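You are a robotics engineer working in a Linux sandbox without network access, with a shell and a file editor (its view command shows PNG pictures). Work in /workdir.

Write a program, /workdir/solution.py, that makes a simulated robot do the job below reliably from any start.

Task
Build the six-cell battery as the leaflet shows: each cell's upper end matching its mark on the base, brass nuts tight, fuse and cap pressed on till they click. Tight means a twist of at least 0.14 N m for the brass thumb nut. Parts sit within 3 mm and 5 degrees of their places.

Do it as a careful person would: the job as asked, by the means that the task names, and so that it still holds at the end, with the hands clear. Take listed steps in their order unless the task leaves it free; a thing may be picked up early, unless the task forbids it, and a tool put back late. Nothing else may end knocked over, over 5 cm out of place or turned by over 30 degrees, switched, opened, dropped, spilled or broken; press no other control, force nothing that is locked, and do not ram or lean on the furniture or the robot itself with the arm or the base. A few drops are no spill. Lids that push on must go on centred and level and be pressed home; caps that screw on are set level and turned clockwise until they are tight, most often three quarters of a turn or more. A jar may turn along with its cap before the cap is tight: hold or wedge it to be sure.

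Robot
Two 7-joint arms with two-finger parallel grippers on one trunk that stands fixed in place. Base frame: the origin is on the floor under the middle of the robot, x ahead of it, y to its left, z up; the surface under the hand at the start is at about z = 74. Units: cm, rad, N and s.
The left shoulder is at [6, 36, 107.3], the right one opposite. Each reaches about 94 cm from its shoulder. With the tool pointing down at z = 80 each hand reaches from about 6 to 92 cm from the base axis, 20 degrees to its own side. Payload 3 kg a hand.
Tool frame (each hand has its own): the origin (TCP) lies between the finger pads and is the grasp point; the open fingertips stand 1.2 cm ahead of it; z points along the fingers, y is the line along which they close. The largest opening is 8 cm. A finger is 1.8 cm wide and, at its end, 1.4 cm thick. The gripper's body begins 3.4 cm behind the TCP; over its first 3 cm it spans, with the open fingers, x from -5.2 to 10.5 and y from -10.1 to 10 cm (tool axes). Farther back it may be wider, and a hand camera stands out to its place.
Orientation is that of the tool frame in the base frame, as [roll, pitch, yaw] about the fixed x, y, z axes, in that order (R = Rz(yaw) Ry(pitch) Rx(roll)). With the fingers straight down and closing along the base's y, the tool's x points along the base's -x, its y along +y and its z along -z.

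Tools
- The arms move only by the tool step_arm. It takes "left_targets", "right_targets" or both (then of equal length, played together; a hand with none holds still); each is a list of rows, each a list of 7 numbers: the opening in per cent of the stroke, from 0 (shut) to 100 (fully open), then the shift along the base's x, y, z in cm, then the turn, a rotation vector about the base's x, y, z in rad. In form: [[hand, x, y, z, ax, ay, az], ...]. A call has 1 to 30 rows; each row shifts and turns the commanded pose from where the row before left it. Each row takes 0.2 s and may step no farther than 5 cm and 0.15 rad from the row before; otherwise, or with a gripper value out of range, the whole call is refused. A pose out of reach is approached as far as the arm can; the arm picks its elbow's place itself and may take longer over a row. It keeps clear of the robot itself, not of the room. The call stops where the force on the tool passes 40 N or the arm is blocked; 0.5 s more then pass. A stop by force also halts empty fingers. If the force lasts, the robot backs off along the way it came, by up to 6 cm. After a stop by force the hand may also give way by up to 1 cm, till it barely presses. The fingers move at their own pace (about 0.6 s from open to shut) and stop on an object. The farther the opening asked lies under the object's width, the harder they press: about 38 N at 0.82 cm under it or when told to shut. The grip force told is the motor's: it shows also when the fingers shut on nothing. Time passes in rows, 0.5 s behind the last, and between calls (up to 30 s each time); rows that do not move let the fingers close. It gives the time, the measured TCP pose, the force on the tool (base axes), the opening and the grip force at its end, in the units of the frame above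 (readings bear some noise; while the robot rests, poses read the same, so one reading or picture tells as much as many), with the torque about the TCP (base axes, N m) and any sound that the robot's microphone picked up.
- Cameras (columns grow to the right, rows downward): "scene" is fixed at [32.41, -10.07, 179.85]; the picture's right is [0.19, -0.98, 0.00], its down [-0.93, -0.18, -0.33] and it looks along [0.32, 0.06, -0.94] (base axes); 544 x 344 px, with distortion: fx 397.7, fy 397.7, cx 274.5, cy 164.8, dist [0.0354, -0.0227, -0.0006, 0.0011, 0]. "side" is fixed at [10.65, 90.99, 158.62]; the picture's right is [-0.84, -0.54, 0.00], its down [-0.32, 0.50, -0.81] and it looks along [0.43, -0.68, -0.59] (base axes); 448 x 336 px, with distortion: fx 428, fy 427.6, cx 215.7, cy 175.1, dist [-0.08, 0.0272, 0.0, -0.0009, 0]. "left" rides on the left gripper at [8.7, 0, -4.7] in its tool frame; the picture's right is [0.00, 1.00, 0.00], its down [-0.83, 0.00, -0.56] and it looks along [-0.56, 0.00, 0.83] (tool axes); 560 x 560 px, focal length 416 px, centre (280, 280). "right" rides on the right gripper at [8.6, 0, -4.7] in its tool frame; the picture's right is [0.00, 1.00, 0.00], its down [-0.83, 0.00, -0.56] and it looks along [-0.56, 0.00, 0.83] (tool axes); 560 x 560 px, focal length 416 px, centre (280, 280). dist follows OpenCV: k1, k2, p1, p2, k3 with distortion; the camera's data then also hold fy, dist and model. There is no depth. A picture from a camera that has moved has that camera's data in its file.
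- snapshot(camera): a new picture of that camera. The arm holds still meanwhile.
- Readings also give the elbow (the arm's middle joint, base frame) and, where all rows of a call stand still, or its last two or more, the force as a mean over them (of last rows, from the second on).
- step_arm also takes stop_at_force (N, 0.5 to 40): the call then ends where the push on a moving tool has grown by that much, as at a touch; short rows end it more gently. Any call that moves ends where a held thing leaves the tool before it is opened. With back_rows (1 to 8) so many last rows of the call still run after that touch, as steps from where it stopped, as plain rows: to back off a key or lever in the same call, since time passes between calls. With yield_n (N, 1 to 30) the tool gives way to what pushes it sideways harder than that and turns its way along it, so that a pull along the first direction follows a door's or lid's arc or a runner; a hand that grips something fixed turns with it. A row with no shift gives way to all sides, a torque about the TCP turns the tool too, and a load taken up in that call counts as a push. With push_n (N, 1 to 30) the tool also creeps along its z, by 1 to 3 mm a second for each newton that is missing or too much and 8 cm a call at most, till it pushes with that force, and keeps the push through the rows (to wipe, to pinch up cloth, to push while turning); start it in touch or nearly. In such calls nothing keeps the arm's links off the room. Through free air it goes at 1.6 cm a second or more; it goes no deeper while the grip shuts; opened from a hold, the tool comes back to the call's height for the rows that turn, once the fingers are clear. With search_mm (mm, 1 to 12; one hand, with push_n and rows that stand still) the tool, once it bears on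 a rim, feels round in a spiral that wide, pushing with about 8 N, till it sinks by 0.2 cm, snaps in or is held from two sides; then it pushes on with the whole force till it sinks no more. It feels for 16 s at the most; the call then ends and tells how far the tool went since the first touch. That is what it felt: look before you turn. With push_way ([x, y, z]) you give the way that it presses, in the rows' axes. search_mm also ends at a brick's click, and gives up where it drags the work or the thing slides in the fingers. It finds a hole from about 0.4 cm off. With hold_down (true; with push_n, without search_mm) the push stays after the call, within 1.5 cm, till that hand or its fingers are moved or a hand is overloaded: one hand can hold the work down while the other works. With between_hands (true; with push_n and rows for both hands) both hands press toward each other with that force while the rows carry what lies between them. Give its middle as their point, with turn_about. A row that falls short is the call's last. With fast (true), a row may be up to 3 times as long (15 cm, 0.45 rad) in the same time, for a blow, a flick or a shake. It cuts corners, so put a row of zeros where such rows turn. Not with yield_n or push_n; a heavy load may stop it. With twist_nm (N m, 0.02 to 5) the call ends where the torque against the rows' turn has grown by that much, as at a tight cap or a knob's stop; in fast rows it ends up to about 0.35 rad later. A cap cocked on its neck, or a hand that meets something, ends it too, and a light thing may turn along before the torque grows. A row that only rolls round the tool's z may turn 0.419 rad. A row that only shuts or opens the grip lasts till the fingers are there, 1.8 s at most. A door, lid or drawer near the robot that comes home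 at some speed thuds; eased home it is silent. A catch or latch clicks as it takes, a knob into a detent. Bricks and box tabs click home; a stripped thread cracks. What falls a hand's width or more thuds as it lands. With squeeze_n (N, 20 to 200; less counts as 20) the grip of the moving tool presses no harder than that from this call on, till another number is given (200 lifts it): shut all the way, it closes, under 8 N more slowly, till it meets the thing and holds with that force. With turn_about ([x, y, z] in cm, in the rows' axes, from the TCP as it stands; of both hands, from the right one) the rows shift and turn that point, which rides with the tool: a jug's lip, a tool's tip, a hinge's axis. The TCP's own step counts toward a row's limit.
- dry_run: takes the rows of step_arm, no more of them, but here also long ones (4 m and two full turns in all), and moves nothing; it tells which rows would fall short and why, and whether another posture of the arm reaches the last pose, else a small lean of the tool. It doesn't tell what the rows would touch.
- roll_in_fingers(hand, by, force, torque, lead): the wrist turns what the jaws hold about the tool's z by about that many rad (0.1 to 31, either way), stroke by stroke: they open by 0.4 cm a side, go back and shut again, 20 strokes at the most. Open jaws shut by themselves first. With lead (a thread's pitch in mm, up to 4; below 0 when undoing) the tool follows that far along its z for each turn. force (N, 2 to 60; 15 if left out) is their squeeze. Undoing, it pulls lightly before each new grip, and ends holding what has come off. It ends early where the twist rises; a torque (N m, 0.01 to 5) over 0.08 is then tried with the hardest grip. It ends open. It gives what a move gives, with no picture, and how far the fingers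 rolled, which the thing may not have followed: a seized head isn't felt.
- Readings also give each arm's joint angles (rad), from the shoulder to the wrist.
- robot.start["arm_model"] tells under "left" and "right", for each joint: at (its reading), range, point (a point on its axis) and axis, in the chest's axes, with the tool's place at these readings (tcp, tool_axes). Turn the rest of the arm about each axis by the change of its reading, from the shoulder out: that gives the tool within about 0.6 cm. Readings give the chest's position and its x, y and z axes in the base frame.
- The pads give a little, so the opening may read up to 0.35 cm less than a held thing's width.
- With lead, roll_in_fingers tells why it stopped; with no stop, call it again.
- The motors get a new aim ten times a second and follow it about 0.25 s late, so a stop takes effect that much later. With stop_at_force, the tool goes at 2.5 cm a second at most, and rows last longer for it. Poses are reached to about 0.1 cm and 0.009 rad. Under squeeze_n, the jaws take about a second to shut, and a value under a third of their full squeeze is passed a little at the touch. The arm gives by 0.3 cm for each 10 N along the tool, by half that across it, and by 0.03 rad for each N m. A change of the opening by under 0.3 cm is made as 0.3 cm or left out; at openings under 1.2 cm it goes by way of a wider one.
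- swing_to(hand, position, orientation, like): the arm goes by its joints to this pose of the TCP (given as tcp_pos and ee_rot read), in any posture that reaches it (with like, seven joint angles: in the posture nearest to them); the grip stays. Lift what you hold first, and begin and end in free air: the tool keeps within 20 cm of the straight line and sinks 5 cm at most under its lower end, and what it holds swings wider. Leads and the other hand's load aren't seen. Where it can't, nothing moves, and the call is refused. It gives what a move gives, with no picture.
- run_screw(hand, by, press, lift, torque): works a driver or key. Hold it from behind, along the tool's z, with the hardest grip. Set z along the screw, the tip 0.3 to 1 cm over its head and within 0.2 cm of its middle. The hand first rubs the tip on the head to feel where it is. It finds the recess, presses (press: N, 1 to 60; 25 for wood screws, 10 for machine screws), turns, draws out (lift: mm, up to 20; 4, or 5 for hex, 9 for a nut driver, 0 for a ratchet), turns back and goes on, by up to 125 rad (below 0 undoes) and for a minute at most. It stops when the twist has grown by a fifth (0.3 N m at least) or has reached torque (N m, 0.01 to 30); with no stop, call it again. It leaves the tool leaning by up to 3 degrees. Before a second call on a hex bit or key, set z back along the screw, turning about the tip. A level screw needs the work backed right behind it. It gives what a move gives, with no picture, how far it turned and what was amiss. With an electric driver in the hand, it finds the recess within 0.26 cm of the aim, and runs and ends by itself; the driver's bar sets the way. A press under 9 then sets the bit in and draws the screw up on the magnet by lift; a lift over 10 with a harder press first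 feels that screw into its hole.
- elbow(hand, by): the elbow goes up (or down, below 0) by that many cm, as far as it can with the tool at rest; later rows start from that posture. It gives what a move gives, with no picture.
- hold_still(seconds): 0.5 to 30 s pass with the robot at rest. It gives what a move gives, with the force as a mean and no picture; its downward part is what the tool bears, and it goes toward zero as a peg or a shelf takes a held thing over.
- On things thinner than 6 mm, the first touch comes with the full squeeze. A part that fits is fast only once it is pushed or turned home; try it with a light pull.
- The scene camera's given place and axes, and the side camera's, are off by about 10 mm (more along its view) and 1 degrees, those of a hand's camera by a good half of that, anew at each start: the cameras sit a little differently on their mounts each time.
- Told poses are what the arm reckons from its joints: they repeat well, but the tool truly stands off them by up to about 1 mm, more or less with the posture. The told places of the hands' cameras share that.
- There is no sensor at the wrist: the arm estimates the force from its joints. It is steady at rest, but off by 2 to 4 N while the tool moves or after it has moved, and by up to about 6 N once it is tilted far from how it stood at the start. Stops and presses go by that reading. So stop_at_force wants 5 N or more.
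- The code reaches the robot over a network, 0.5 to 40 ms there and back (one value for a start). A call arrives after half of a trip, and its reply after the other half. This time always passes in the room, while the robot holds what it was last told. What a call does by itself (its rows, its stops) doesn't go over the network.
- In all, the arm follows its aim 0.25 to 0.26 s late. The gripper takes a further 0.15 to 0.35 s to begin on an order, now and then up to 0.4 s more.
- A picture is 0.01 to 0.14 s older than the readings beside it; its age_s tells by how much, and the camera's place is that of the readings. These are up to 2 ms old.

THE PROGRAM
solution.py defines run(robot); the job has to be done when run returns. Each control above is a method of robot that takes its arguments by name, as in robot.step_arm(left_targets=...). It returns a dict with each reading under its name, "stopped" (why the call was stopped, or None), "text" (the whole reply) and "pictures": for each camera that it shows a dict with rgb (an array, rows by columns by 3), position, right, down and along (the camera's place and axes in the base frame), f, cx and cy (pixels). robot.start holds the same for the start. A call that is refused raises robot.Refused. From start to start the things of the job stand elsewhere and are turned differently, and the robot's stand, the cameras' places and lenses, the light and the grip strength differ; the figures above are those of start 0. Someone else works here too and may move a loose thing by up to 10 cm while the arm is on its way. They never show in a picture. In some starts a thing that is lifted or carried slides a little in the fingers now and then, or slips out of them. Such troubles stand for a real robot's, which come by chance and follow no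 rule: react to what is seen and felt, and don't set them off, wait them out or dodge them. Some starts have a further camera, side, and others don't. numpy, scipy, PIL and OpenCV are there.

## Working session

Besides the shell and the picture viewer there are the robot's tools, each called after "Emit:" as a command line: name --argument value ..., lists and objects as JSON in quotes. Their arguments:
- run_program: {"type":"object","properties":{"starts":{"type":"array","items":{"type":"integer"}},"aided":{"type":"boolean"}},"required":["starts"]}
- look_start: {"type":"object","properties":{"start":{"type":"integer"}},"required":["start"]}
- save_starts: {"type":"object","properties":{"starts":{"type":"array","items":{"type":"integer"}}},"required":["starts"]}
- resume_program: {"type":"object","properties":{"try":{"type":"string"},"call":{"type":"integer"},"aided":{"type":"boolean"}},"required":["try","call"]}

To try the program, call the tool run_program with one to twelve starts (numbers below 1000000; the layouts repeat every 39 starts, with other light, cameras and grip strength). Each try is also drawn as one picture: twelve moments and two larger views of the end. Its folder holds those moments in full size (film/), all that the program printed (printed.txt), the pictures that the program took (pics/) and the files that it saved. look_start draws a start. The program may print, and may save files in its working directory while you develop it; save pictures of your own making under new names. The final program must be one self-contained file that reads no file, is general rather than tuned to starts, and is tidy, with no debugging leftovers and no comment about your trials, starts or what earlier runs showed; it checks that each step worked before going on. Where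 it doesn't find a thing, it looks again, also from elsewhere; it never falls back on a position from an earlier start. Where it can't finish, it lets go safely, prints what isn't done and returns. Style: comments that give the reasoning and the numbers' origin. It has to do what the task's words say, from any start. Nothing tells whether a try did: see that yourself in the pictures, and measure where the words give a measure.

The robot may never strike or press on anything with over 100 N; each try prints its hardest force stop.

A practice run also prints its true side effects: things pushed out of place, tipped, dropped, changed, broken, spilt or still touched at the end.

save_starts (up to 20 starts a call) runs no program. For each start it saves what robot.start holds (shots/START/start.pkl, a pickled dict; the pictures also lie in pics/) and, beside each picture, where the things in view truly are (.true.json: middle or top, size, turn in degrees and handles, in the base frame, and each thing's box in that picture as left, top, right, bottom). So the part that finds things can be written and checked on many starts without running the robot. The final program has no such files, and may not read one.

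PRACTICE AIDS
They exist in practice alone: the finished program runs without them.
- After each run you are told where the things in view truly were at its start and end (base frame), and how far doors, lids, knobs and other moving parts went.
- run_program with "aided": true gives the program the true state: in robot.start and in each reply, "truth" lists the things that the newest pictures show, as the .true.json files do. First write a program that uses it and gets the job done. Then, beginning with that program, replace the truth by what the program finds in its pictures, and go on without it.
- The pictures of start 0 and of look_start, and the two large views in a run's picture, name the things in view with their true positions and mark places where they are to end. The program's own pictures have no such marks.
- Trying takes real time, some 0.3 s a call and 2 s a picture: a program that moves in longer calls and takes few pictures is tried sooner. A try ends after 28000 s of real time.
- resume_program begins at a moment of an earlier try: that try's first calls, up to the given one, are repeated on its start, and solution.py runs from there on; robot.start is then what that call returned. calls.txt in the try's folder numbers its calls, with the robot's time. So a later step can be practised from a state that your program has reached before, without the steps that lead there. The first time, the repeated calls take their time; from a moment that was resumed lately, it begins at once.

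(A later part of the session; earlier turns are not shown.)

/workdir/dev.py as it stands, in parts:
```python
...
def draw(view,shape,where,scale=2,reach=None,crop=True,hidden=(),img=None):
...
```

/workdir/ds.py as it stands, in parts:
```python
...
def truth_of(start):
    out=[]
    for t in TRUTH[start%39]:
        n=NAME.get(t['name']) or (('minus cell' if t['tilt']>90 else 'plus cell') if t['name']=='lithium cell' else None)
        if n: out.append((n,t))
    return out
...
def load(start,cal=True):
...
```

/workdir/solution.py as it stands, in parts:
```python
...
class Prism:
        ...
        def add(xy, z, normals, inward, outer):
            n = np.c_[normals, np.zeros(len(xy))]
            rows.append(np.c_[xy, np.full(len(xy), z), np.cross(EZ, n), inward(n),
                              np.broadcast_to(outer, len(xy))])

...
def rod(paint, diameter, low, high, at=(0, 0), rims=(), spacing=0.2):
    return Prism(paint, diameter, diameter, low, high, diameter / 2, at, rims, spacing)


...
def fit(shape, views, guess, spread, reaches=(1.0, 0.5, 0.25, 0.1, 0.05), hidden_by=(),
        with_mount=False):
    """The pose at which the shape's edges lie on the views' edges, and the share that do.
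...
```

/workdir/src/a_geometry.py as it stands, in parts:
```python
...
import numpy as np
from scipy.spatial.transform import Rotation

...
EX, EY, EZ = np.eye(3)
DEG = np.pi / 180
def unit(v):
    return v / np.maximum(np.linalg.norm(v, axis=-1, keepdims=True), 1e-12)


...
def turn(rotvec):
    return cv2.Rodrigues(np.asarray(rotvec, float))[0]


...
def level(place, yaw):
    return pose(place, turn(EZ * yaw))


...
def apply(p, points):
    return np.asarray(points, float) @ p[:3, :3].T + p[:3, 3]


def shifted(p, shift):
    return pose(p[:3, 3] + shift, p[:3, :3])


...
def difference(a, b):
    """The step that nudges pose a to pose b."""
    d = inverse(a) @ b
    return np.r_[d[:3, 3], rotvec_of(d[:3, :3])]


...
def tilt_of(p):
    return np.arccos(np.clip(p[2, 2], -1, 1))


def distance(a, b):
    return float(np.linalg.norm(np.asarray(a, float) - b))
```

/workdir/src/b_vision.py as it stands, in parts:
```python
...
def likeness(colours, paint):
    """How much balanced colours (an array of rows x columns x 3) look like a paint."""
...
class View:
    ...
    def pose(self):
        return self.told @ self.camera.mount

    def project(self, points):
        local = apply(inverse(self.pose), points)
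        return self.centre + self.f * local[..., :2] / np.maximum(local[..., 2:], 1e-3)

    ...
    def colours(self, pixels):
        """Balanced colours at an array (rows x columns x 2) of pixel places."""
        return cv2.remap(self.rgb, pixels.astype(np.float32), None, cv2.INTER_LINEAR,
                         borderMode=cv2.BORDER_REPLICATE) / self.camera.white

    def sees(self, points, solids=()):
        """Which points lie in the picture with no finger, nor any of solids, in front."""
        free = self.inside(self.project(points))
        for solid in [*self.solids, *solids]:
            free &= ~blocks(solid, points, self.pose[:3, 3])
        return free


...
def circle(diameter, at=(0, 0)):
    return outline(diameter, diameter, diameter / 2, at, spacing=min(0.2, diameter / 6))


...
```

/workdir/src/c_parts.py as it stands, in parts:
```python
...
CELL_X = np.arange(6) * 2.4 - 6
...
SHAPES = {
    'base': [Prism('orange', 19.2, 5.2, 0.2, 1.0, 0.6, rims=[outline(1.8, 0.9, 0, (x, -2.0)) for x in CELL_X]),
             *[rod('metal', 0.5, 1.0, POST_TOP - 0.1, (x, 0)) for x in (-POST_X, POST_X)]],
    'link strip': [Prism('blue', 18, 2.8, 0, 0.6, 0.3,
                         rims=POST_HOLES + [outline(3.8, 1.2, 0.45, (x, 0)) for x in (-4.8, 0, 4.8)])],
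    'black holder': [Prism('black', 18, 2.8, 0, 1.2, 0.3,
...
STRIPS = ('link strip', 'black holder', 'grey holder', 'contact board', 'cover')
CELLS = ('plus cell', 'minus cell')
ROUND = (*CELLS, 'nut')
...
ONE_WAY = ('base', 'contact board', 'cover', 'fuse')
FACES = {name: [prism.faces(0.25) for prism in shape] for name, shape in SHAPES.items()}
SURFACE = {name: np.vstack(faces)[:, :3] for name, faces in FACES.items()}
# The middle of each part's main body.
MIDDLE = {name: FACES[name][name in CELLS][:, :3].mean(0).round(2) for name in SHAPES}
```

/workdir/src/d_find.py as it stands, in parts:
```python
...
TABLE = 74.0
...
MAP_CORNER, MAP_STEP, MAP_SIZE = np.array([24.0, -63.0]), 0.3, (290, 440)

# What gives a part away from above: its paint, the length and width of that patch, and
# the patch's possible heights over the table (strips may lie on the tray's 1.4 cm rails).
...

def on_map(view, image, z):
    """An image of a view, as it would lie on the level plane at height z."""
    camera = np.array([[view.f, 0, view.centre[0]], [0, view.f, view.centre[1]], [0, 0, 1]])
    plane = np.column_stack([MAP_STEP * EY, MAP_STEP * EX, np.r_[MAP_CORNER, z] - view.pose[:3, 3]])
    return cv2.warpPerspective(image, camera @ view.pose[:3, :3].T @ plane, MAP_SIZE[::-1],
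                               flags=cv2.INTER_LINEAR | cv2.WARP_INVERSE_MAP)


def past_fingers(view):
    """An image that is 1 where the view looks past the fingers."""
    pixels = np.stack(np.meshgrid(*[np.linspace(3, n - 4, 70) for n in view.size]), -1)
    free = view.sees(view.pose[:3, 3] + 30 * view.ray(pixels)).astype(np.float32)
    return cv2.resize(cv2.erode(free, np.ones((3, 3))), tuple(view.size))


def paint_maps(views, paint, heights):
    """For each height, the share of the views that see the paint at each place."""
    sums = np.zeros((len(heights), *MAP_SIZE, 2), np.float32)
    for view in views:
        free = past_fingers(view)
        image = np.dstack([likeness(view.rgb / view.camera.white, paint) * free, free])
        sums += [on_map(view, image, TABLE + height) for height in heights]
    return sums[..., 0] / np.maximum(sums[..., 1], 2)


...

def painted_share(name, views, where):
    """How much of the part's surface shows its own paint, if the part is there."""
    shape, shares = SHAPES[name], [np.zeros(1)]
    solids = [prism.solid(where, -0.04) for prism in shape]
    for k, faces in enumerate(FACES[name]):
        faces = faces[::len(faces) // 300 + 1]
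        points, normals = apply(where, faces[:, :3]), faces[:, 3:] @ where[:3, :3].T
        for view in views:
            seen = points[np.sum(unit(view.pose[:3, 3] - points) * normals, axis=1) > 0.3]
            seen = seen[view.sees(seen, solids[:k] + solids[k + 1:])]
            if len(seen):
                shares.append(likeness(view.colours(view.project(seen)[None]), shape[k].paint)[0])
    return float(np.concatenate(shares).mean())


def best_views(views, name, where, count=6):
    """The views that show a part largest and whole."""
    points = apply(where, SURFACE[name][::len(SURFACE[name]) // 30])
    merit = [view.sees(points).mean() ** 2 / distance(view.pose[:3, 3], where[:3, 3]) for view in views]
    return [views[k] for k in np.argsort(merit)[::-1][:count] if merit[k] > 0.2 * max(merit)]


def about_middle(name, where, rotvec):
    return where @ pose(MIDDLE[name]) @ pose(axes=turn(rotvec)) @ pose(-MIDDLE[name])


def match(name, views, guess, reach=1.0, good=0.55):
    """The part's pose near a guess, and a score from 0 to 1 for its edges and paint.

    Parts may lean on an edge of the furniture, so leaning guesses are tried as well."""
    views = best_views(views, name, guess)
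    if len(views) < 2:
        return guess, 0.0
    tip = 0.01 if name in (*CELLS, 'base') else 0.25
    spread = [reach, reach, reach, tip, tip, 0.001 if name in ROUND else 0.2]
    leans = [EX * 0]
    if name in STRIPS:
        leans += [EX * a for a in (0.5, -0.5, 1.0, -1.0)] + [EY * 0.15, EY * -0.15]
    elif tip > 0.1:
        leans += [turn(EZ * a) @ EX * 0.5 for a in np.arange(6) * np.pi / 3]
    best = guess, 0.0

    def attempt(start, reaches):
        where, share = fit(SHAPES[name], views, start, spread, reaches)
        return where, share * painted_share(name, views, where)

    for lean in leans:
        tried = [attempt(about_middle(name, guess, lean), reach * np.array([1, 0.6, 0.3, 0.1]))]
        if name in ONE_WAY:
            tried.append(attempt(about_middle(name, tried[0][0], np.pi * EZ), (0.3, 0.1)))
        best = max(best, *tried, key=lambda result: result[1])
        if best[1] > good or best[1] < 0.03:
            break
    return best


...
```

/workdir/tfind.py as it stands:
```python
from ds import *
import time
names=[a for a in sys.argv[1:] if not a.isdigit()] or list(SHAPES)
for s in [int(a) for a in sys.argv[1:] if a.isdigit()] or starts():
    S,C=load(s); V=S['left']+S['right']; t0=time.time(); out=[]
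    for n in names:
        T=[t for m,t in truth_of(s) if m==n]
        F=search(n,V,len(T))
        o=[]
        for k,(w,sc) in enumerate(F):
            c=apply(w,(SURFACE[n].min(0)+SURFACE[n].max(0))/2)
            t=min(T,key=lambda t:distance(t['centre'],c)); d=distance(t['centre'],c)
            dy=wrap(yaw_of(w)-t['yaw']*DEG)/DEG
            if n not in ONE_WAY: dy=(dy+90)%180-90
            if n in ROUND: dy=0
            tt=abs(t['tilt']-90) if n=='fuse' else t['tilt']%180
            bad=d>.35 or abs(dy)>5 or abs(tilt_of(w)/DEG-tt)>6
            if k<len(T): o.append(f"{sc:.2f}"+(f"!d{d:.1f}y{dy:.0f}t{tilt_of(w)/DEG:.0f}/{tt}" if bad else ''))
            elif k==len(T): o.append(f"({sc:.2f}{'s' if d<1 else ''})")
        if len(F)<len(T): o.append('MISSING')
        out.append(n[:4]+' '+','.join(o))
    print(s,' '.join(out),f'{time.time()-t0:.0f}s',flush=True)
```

View /workdir/tmp/m.png

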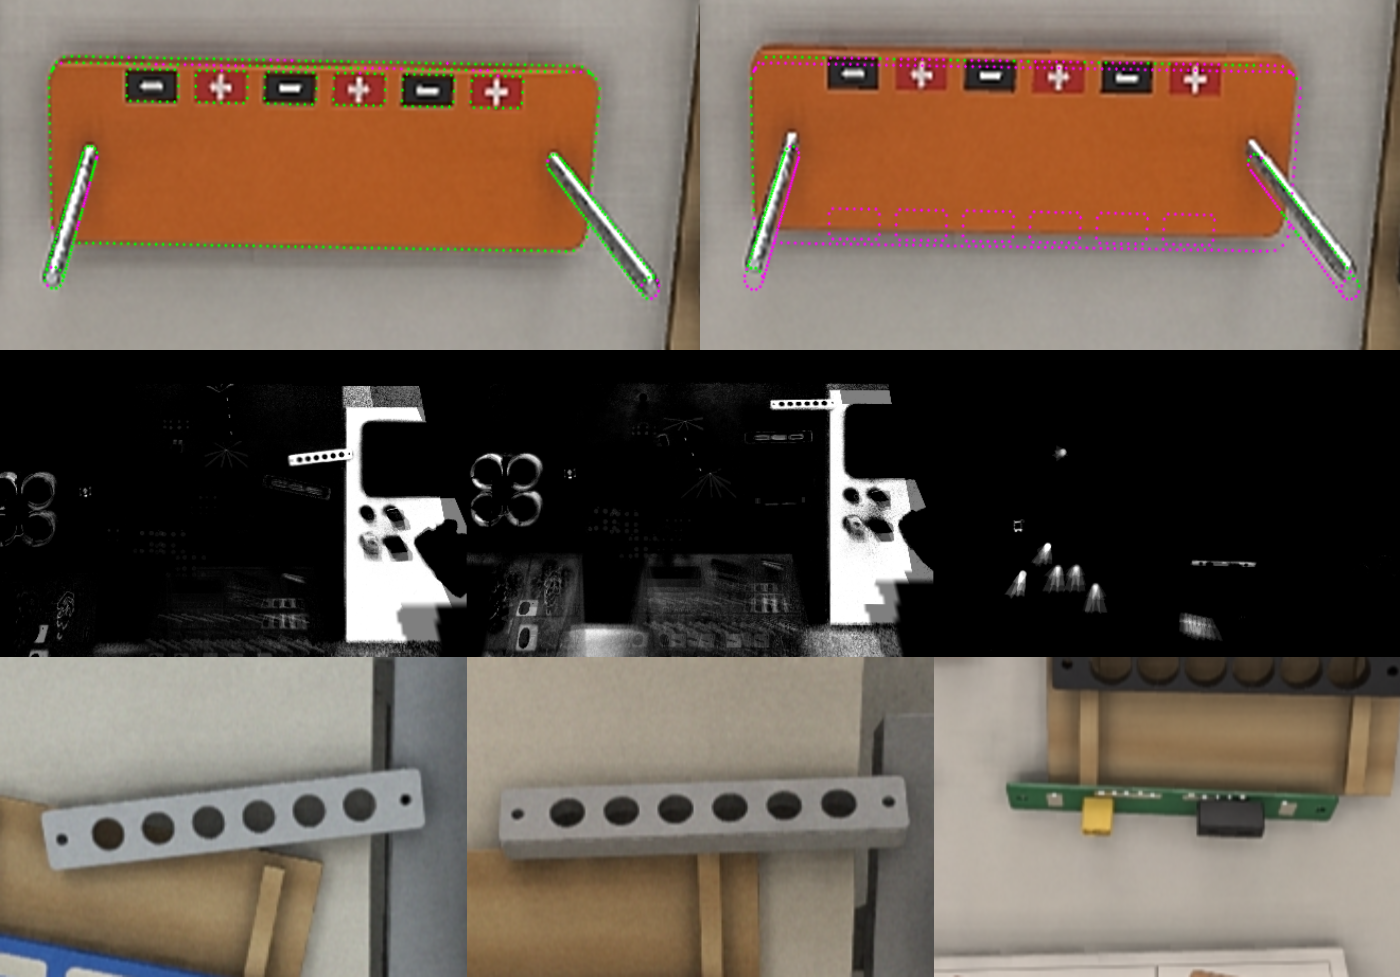

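```bash
cd /workdir; python3 - <<'E'
s=open('src/c_parts.py').read()
s=s[:s.index('# The middle of each')]+'''# The middle of each part's main body.
MIDDLE = {name: np.r_[shape[0].corners.mean(0), {'nut': 0.6, **dict.fromkeys(CELLS, 3.5)}.get(
    name, (shape[0].low + shape[0].high) / 2)] for name, shape in SHAPES.items()}
'''
open('src/c_parts.py','w').write(s)
s=open('src/d_find.py').read()
s=s[:s.index('# What gives a part')]+'''# What gives a part away from above: its paints, and the length, width and height of that patch.
SIGNS = {
    'base': (['orange'], 19.2, 5.2, 1.0),
    'link strip': (['blue'], 18, 2.8, 0.6),
    'black holder': (['black'], 18, 2.8, 1.2),
    'grey holder': (['grey'], 18, 2.8, 1.2),
    'contact board': (['green'], 18, 2.4, 0.2),
    'cover': (['orange'], 18.4, 3.2, 1.0),
    'plus cell': (['green', 'red'], 2.0, 2.0, 5.0),
    'minus cell': (['green', 'black'], 2.0, 2.0, 5.0),
    'nut': (['brass'], 1.8, 1.8, 0.9),
    'cap': (['red'], 2.2, 1.5, 1.1),
    'fuse': (['purple'], 2.9, 2.0, 0.6),
}
# Parts lie on the table, on 0.6 cm boards, or (strips) on the tray's 1.4 cm rails.
SHELVES = (0, 0.6, 1.4)


'''+s[s.index('def on_map'):s.index('def paint_maps')]+'''def paint_maps(views, paints, heights):
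    """For each height over the table, the share of the views that see the paints at each place."""
    sums = np.zeros((len(heights), *MAP_SIZE, 2), np.float32)
    for view in views:
        free = past_fingers(view)
        painted = sum(likeness(view.rgb / view.camera.white, paint) for paint in paints)
        image = np.dstack([np.minimum(painted, 1) * free, free])
        sums += [on_map(view, image, TABLE + height) for height in heights]
    return sums[..., 0] / np.maximum(sums[..., 1], 2)


def proposals(views, name, count):
    """The poses, likeliest first, where the part's paint fills its patch and ends round it."""
    paints, length, width, height = SIGNS[name]
    shelves = SHELVES[:3 if name in STRIPS else 2]
    half = int(length / 2 / MAP_STEP) + 5
    x, y = np.mgrid[-half:half + 1, -half:half + 1] * MAP_STEP
    best, found = np.zeros(MAP_SIZE, np.float32), np.zeros((*MAP_SIZE, 2))
    images = paint_maps(views, paints, np.add(shelves, height))
    for yaw in np.arange(0, np.pi, 1.3 / length) if length > width else [0]:
        along, across = x * np.cos(yaw) + y * np.sin(yaw), y * np.cos(yaw) - x * np.sin(yaw)
        outside = np.maximum(np.abs(along) - length / 2, np.abs(across) - width / 2)
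        patch, ring = outside < 0, (outside > 0.4) & (outside < 1.2)
        kernel = patch / patch.sum() - ring / ring.sum()
        if name == 'grey holder':
            # Furniture may be the same grey, but has no row of holes.
            holes = np.hypot(along[..., None] - CELL_X, across[..., None]).min(-1) < 0.7
            kernel += 0.7 * (patch / patch.sum() - holes / holes.sum())
        for shelf, image in zip(shelves, images):
            score = cv2.filter2D(image, -1, kernel)
            found[score > best] = shelf, yaw
            best = np.maximum(best, score)
    floor = max(0.08, 0.3 * best.max())
    while count and best.max() > floor:
        peak = np.unravel_index(best.argmax(), MAP_SIZE)
        shelf, yaw = found[peak]
        middle = np.r_[MAP_CORNER + MAP_STEP * np.array(peak), TABLE + shelf]
        yield level(middle, yaw) @ pose(-MIDDLE[name] * (1, 1, 0))
        cv2.circle(best, (int(peak[1]), int(peak[0])), int((1.3 + length / 4) / MAP_STEP), 0, -1)
        count -= 1


'''+s[s.index('def painted_share'):s.index('def match')]+'''def match(name, views, guess, reach=0.5, thorough=True):
    """The part's pose within reach cm of a guess, and a score from 0 to 1 for edges and paint.

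    Edges that run side by side are easily taken for each other, so the roll stays fixed
    while the search is wide, and a thorough search starts from several leans and heights."""
    views = best_views(views, name, guess)
    if not views:
        return guess, 0.0
    spin = 0.001 if name in ROUND else 0.2
    tip = 0.003 if name in (*CELLS, 'base') else 0.1
    starts = [guess]
    if name in STRIPS:
        starts += [about_middle(name, guess, EX * roll) for roll in (0.3, -0.3, 0.6, -0.6)]
    elif name in CELLS:
        starts += [shifted(guess, EZ * z) for z in (0.5, -0.5)]
    elif name != 'base':
        starts += [about_middle(name, guess, turn(EZ * bearing) @ EX * lean)
                   for lean in (0.3, 0.7) for bearing in np.arange(6) * np.pi / 3]
    best = guess, 0.0
    for start in starts[:None if thorough else 1]:
        rough = fit(SHAPES[name], views, start, [reach] * 3 + [1e-4, 0.2 if name in STRIPS else 1e-4, spin],
                    reach * np.array([1, 0.6, 0.35]))[0]
        for flip in (0, np.pi)[:1 + (name in ONE_WAY)]:
            where, share = fit(SHAPES[name], views, about_middle(name, rough, flip * EZ),
                               [0.2, 0.2, 0.2, tip, tip, spin], (0.15, 0.07))
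            # Lying level is by far the commonest, so a lean has to earn its place.
            score = share * painted_share(name, views, where) * (1 - 0.2 * min(tilt_of(where), 1))
            best = max(best, (where, score), key=lambda result: result[1])
        if best[1] > 2 * FOUND[name]:
            break
    return best


def search(name, views, count=1, taken=()):
    """The count best (pose, score) for a kind of part, away from the points in taken."""
    guesses = [guess for guess in proposals(views, name, count + 4 + 4 * (name in CELLS))
               if all(np.linalg.norm(points - apply(guess, MIDDLE[name]), axis=1).min() > 1.2 for points in taken)]
    reach = 1.0 if name in (*STRIPS, 'base') else 0.5
    found = []
    for thorough in (False, True):
        for k, guess in enumerate(guesses):
            if sum(score > 2 * FOUND[name] for _, score in found) < count:
                found[k:k + 1] = [match(name, views, guess, reach, thorough)]
    return sorted(found, key=lambda result: -result[1])
'''
s=s.replace("# Parts lie on the table,","# The least score that counts as a find; a clear view scores twice that.\nFOUND = {**dict.fromkeys(SHAPES, 0.35), 'contact board': 0.3, 'plus cell': 0.2, 'minus cell': 0.15}\n# Parts lie on the table,")
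open('src/d_find.py','w').write(s)
E
python3 tfind.py
```

```text
39 base 0.82 link 0.88 blac 0.92 grey 0.76 cont 0.39,(0.02) cove 0.93 plus 0.45!d0.4y0t0/0,0.42,0.26!d1.0y0t0/0,(0.15s) minu 0.45,0.44,0.44,(0.06) nut 0.82,0.74,(0.44) cap 0.84 fuse 0.82 23s
40 base 0.77 link 0.93 blac 0.79 grey 0.88 cont 0.59,(0.17) cove 0.95 plus 0.46,0.42,0.38,(0.03) minu 0.30,0.13!d0.8y0t0/0,0.13!d0.8y0t0/0,(0.08) nut 0.76,0.62!d0.6y0t36/0,(0.45s) cap 0.78 fuse 0.86 29s
41 base 0.66,(0.13) link 0.95 blac 0.94,(0.12) grey 0.82 cont 0.70 cove 0.98 plus 0.52,0.47,0.43,(0.06) minu 0.30,0.28,0.28,(0.08) nut 0.72,0.71,(0.33) cap 0.78 fuse 0.75 21s
42 base 0.76 link 0.89 blac 0.83 grey 0.81 cont 0.66 cove 0.93 plus 0.51,0.49,0.44,(0.03) minu 0.39,0.38,0.37,(0.05) nut 0.79,0.51,(0.39) cap 0.87 fuse 0.81 13s
43 base 0.69,(0.16) link 0.84 blac 0.81 grey 0.69,(0.33) cont 0.62 cove 0.79 plus 0.54,0.41,0.04!d52.9y0t0/0,(0.03) minu 0.35!d0.4y0t0/0,0.32,0.13!d0.9y0t0/0,(0.04) nut 0.52,0.48!d41.8y0t47/0,(0.43s) cap 0.86 fuse 0.59!d0.4y1t7/0,(0.13) 29s
44 base 0.72 link 0.92 blac 0.88 grey 0.87 cont 0.65 cove 0.88 plus 0.55,0.48,0.44,(0.10s) minu 0.37,0.36,0.35,(0.07) nut 0.76,0.70 cap 0.89 fuse 0.75 13s
45 base 0.65,(0.15) link 0.82 blac 0.66,(0.29) grey 0.83 cont 0.57,(0.17) cove 0.73 plus 0.18!d0.9y0t0/0,0.17!d0.6y0t0/0,0.16!d0.4y0t0/0,(0.03) minu 0.25,0.25,0.24,(0.04) nut 0.68,0.43!d0.1y0t11/0,(0.36) cap 0.45!d70.9y-69t24/0,(0.39s) fuse 0.71 40s
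46 base 0.65,(0.16) link 0.90 blac 0.90 grey 0.62,(0.38) cont 0.65 cove 0.88 plus 0.46,0.45,0.31,(0.06) minu 0.32,0.31,0.30,(0.05) nut 0.70,0.64,(0.28) cap 0.84 fuse 0.75!d0.1y0t9/3 24s
47 base 0.70,(0.16) link 0.91 blac 0.95 grey 0.87 cont 0.68 cove 0.89 plus 0.42,0.42,0.42,(0.01) minu 0.37,0.34,0.30,(0.06) nut 0.76,0.69,(0.19) cap 0.81 fuse 0.80 20s
48 base 0.72 link 0.91 blac 0.91 grey 0.85 cont 0.68 cove 0.97 plus 0.45,0.40,0.22!d0.8y0t0/0,(0.12) minu 0.31,0.26,0.26,(0.06) nut 0.82,0.75 cap 0.94 fuse 0.69,(0.15) 21s
49 base 0.72 link 0.83 blac 0.73 grey 0.76 cont 0.58,(0.19) cove 0.80 plus 0.44,0.36,0.35!d0.4y0t0/0,(0.27s) minu 0.37,0.36,0.33,(0.05) nut 0.73,0.71 cap 0.82 fuse 0.77 23s
50 base 0.66,(0.20) link 0.82 blac 0.85 grey 0.83 cont 0.62 cove 0.93 plus 0.54,0.43,0.25!d1.0y0t0/0,(0.15s) minu 0.36,0.34,0.32,(0.05) nut 0.71,0.69,(0.21) cap 0.88 fuse 0.75 23s
51 base 0.62,(0.09) link 0.90 blac 0.91 grey 0.86 cont 0.67 cove 0.95 plus 0.41,0.38,0.17!d0.5y0t0/0,(0.13) minu 0.36,0.35,0.32,(0.04) nut 0.74,0.65,(0.34) cap 0.71 fuse 0.71 23s
52 base 0.78 link 0.80,(0.25) blac 0.84 grey 0.75 cont 0.62 cove 0.91 plus 0.48,0.11!d0.4y0t0/0,0.05!d0.8y0t0/0,(0.05) minu 0.36,0.34,0.31,(0.05) nut 0.85,0.79 cap 0.52!d46.4y85t6/0,(0.47) fuse 0.83 16s
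```

```bash
cd /workdir; cat > tview.py <<'E'
from ds import *
rows=[]
for a in sys.argv[1:]:
    s,n,k=a.split(':'); s=int(s)
    S,C=load(s); V=S['left']+S['right']
    t=[t for m,t in truth_of(s) if m==n][int(k)]
    g=level([*t['centre'][:2],t['foot_top_z'][0]],t['yaw']*DEG)
    B=best_views(V,n,g)
    w,q=fit(SHAPES[n],B,g,[.2,.2,.2,.003,.003,.01],(.15,.07)); print(a,t['centre'],difference(g,w)[:3],round(q,2),round(painted_share(n,B,w),2),[np.round(difference(g,p)[:3],1) for p in proposals(V,n,12) if distance(p[:3,3],g[:3,3])<2.5])
    ims=[]
    for v in B:
        im=draw(v,SHAPES[n],w,5); f=200/max(im.shape[:2]); im=cv2.resize(im,None,fx=f,fy=f,interpolation=cv2.INTER_AREA); o=np.zeros((200,200,3),np.uint8); o[:im.shape[0],:im.shape[1]]=im[:200,:200]; ims.append(o)
    rows.append(np.hstack(ims+[np.zeros((200,200,3),np.uint8)]*(6-len(ims))))
cv2.imwrite('tmp/m.png',np.vstack(rows))
E
python3 tview.py "43:plus cell:0" "52:plus cell:0" "45:plus cell:2" "40:minus cell:0" "42:nut:0" "45:cap:0" "52:cap:0"
```

```text
43:plus cell:0 [73.4, 1.6, 77.5] [0.003 0.002 0.111] 0.57 0.82 []
52:plus cell:0 [80.9, 10.4, 77.5] [-0.026  0.02   0.171] 0.62 0.82 [array([-0.9,  0.4,  0.6]), array([ 1. , -0.4,  0. ])]
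45:plus cell:2 [87.8, -17.1, 77.5] [-0.087  0.013  0.04 ] 0.38 0.69 [array([-1. ,  0.3,  0.6]), array([ 1.1, -0.3,  0. ])]
40:minus cell:0 [73.8, -14.9, 78.1] [-0.111  0.05   0.2  ] 0.44 0.64 [array([-0.2, -0.3, -0.6])]
42:nut:0 [76.1, 9.2, 74.6] [-0.16   0.13   0.014] 0.74 0.67 [array([-0.2,  0. ,  0. ])]
45:cap:0 [92.1, -21.8, 74.8] [ 0.201  0.036 -0.099] 0.51 0.74 [array([ 0. , -0.1,  0. ]), array([-1.8, -0.1,  0.6])]
52:cap:0 [89.9, -16.8, 74.8] [ 0.098 -0.162 -0.011] 0.97 0.96 [array([0. , 0.2, 0. ]), array([0.5, 2. , 0.6])]
```

View /workdir/tmp/m.png

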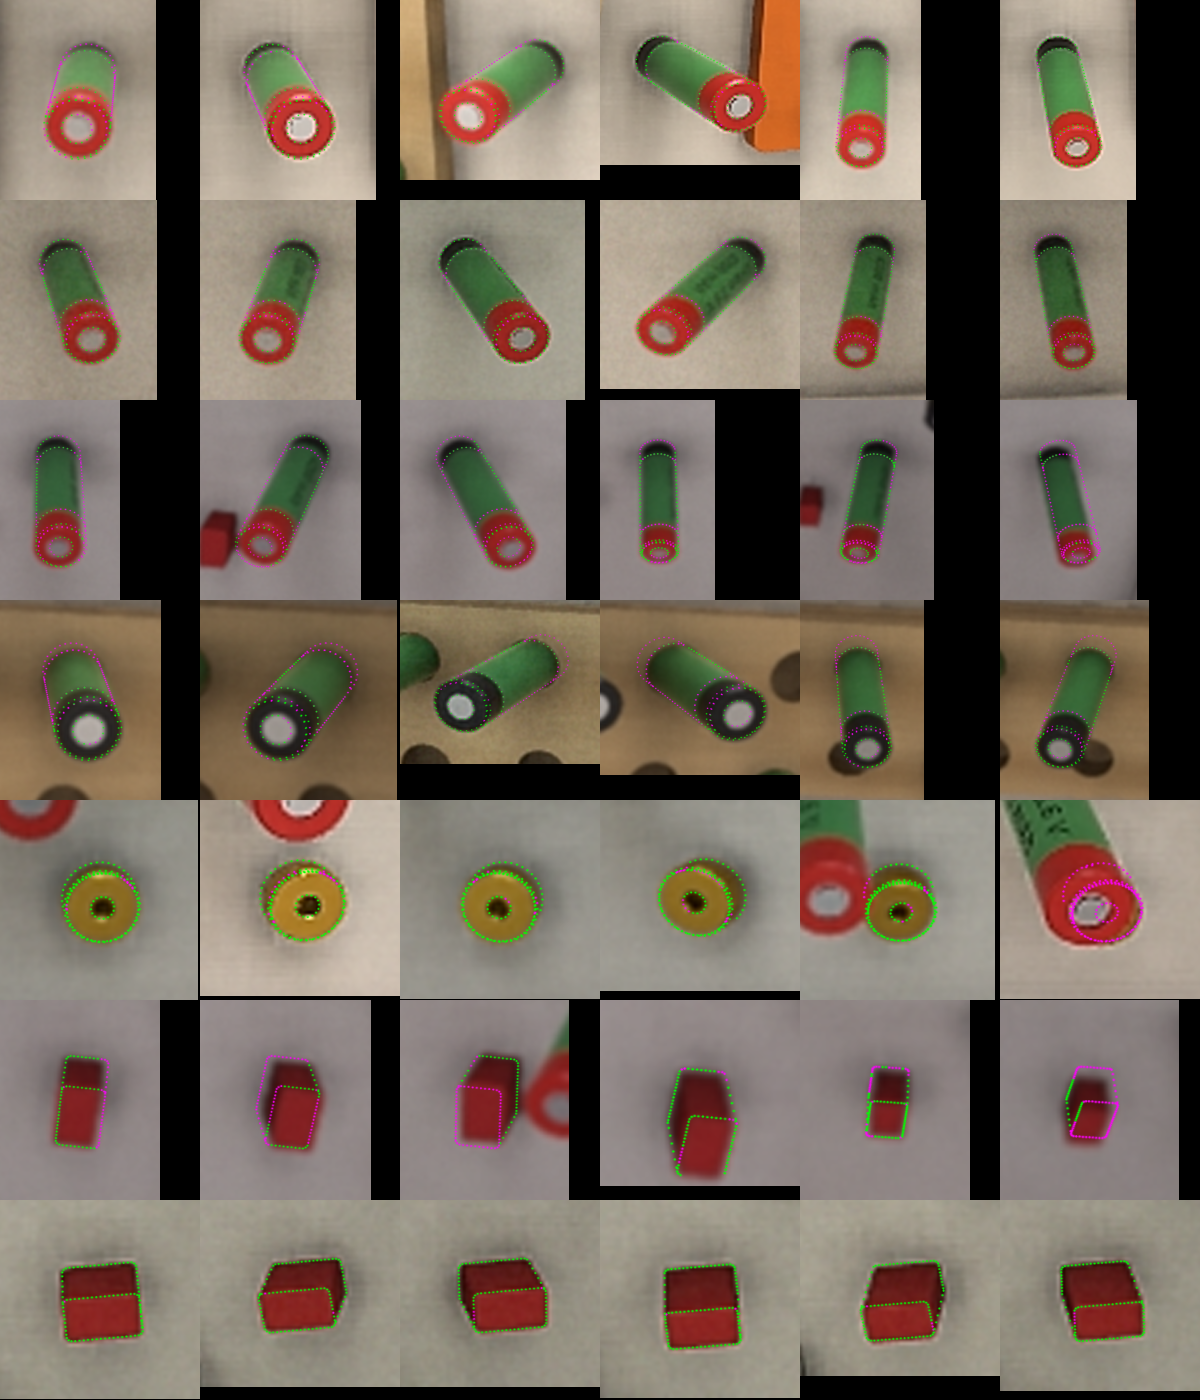

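```bash
cd /workdir; for s in 45 43; do cat runs/021_start$s/pics/0[4-6]?_right.json | head -c 420; echo; done; python3 - <<'E'
s=open('/workdir/src/d_find.py').read()
s=s.replace("(['green', 'red'], 2.0, 2.0, 5.0)","(['red'], 2.0, 2.0, 6.6)").replace("(['green', 'black'], 2.0, 2.0, 5.0)","(['black'], 2.0, 2.0, 6.6)")
import re
s=re.sub(r"\(\['(\w+)'\], ",r"('\1', ",s)
s=s.replace("its paints, and","its paint, and").replace("def paint_maps(views, paints, heights)","def paint_maps(views, paint, heights)").replace("see the paints at","see the paint at").replace("""        painted = sum(likeness(view.rgb / view.camera.white, paint) for paint in paints)
        image = np.dstack([np.minimum(painted, 1) * free, free])
""","""        image = np.dstack([likeness(view.rgb / view.camera.white, paint) * free, free])
""").replace("paints, length, width, height = SIGNS","paint, length, width, height = SIGNS").replace("paint_maps(views, paints,","paint_maps(views, paint,")
s=s[:s.index('def painted_share')]+'''def painted_share(name, views, where, hidden_by=()):
    """How much of the part's surface shows its own paint, if the part is there."""
    shape, shares = SHAPES[name], [np.zeros(1)]
    solids = [prism.solid(where, -0.04) for prism in shape]
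    for k, faces in enumerate(FACES[name]):
        faces = faces[::len(SURFACE[name]) // 400 + 1]
        points, normals = apply(where, faces[:, :3]), faces[:, 3:] @ where[:3, :3].T
        for view in views:
            seen = points[np.sum(unit(view.pose[:3, 3] - points) * normals, axis=1) > 0.3]
            seen = seen[view.sees(seen, [*solids[:k], *solids[k + 1:], *hidden_by])]
            if len(seen):
                shares.append(likeness(view.colours(view.project(seen)[None]), shape[k].paint)[0])
    return float(np.concatenate(shares).mean())


def best_views(views, name, where, hidden_by=(), count=5):
    """The views that show a part largest and whole."""
    points = apply(where, SURFACE[name][::len(SURFACE[name]) // 30])
    merit = [view.sees(points, hidden_by).mean() ** 2 / distance(view.pose[:3, 3], where[:3, 3]) for view in views]
    return [views[k] for k in np.argsort(merit)[::-1][:count] if merit[k] > 0.2 * max(merit)]


def about_middle(name, where, rotvec):
    return where @ pose(MIDDLE[name]) @ pose(axes=turn(rotvec)) @ pose(-MIDDLE[name])


def other_guesses(name, guess):
    """Where else to start a fit: a shelf higher or lower, turned, or leaning on some edge."""
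    guesses = [shifted(guess, EZ * z) for z in (-0.6, 0.6) if guess[2, 3] + z > TABLE - 0.4]
    if name in STRIPS:
        guesses += [about_middle(name, guess, EX * roll) for roll in (0.3, -0.3, 0.6, -0.6)]
    if name in ('cap', 'fuse'):
        guesses += [about_middle(name, guess, EZ * yaw) for yaw in (0.8, -0.8, 1.6)]
    if name in ('cap', 'fuse', 'nut'):
        guesses += [about_middle(name, guess, turn(EZ * bearing) @ EX * 0.5) for bearing in np.arange(6) * np.pi / 3]
    return guesses


def match(name, views, guess, reach=0.5, hidden_by=(), thorough=True):
    """The part's pose within reach cm of a guess, and a score from 0 to 1 for edges and paint.

    Edges that run side by side are easily taken for each other, so the lean stays fixed
    while the search is wide, and a thorough search starts from several guesses."""
    views = best_views(views, name, guess, hidden_by)
    best = guess, 0.0
    if not views:
        return best
    spin = 0.001 if name in ROUND else 0.3
    tip = 0.003 if name in (*CELLS, 'base') else 0.1
    for start in [guess, *other_guesses(name, guess)][:None if thorough else 1]:
        rough = fit(SHAPES[name], views, start, [reach] * 3 + [1e-4, 0.2 if name in STRIPS else 1e-4, spin],
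                    reach * np.array([1, 0.6, 0.35]), hidden_by)[0]
        for flip in (0, np.pi)[:1 + (name in ONE_WAY)]:
            where, share = fit(SHAPES[name], views, about_middle(name, rough, flip * EZ),
                               [0.2, 0.2, 0.2, tip, tip, spin], (0.15, 0.07), hidden_by)
            # Lying level is by far the commonest, so a lean has to earn its place.
            score = share * painted_share(name, views, where, hidden_by) * (1 - 0.2 * min(tilt_of(where), 1))
            best = max(best, (where, score), key=lambda result: result[1])
        if best[1] > 2 * FOUND[name]:
            break
    return best


class Part:
    def __init__(self, name, where):
        self.name, self.pose = name, where

    @property
    def middle(self):
        return apply(self.pose, MIDDLE[self.name])

    @property
    def points(self):
        return apply(self.pose, SURFACE[self.name])

    def solids(self, margin=0.1):
        shape = [rod(None, 2.1, 0, 7)] if self.name in CELLS else SHAPES[self.name]
        return [prism.solid(self.pose, margin) for prism in shape]

    def gap(self, points):
        """The least distance from this part's surface to any of the points."""
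        return cKDTree(self.points).query(points)[0].min()


def hiding(parts, place):
    """The solids of the tall parts that may stand between a camera and a place."""
    return [solid for part in parts if part.name in CELLS and 1.5 < distance(part.middle[:2], place[:2]) < 15
            for solid in part.solids()]


def search(name, views, count, known):
    """Up to count parts of a kind that are not among the known ones."""
    guesses = []
    for guess in proposals(views, name, count + 8):
        middle = apply(guess, MIDDLE[name])
        if all(part.gap(middle) > 1.1 for part in known):
            hidden_by = hiding(known, middle)
            share = painted_share(name, best_views(views, name, guess, hidden_by), guess, hidden_by)
            guesses.append((share, guess, hidden_by))
    guesses = sorted((guess for guess in guesses if guess[0] > 0.15), key=lambda guess: -guess[0])[:count + 2]
    reach = 1.0 if name in (*STRIPS, 'base') else 0.5
    found = []
    for thorough in (False, True):
        for k, (_, guess, hidden_by) in enumerate(guesses):
            clear = [j for j, (_, score) in enumerate(found) if score > 2 * FOUND[name]]
            if len(clear) < count and k not in clear:
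                found[k:k + 1] = [match(name, views, guess, reach, hidden_by, thorough)]
    parts = []
    for where, score in sorted(found, key=lambda result: -result[1]):
        part = Part(name, where)
        part.score = score  #DBG
        if score > FOUND[name] and all(other.gap(part.middle) > 1.1 for other in parts):
            parts.append(part)
    return parts[:count]
'''
s=s.replace("FOUND = {**dict.fromkeys(SHAPES, 0.35), 'contact board': 0.3, 'plus cell': 0.2, 'minus cell': 0.15}","FOUND = {**dict.fromkeys(SHAPES, 0.33), 'contact board': 0.28, 'plus cell': 0.2, 'minus cell': 0.14}")
open('/workdir/src/d_find.py','w').write(s)
s=open('/workdir/src/a_geometry.py').read().replace("from scipy.spatial.transform","from scipy.spatial import cKDTree\nfrom scipy.spatial.transform")
open('/workdir/src/a_geometry.py','w').write(s)
s=open('/workdir/tfind.py').read()
s=s.replace("list(SHAPES)","['base',*CELLS,*STRIPS,'nut','cap','fuse']").replace("out=[]","out=[]; known=[]").replace("F=search(n,V,len(T))","P=search(n,V,len(T),known); known+=P; F=[(p.pose,p.score) for p in P]")
open('/workdir/tfind.py','w').write(s)
E
python3 tfind.py
```

```text
{"position": [36.01, -31.95, 115.97], "right": [0.0004, 1.0, -0.0019], "down": [0.7848, 0.0008, 0.6197], "along": [0.6197, -0.0016, -0.7848], "f": 415.5, "cx": 280.0, "cy": 280.0, "age_s": 0.121}{"position": [35.97, -18.05, 115.99], "right": [0.0002, 1.0, -0.0023], "down": [0.7844, 0.0012, 0.6203], "along": [0.6203, -0.0019, -0.7844], "f": 415.5, "cx": 280.0, "cy": 280.0, "age_s": 0.127}{"position": [36.0, -4.12, 115
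{"position": [36.0, -32.01, 115.93], "right": [0.0019, 1.0, 0.0007], "down": [0.7875, -0.0019, 0.6164], "along": [0.6164, -0.0006, -0.7875], "f": 415.5, "cx": 280.0, "cy": 280.0, "age_s": 0.089}{"position": [35.97, -18.03, 115.97], "right": [0.0039, 1.0, -0.0006], "down": [0.7879, -0.0027, 0.6159], "along": [0.6159, -0.0029, -0.7879], "f": 415.5, "cx": 280.0, "cy": 280.0, "age_s": 0.116}{"position": [36.04, -4.04, 11Traceback (most recent call last):
  File "/workdir/tfind.py", line 8, in <module>
    P=search(n,V,len(T),known); known+=P; F=[(p.pose,p.score) for p in P]
  File "<string>", line 633, in search
  File "<string>", line 633, in <genexpr>
  File "<string>", line 619, in gap
AttributeError: 'float' object has no attribute 'min'
```

```bash
cd /workdir && ls && wc -l src/*.py
```

```text
build.py
dev.py
ds.py
exp
lg
lib0.py
mont.py
pics
runs
shots
solution.py
src
start0
t1.py
t2.py
t3.py
t4.py
t5.py
t6.py
t7.py
tab.py
tfind.py
tmp
tview.py
   17 src/_dbg.py
   79 src/a_geometry.py
  324 src/b_vision.py
   50 src/c_parts.py
  198 src/d_find.py
  142 src/f_arm.py
  810 total
```

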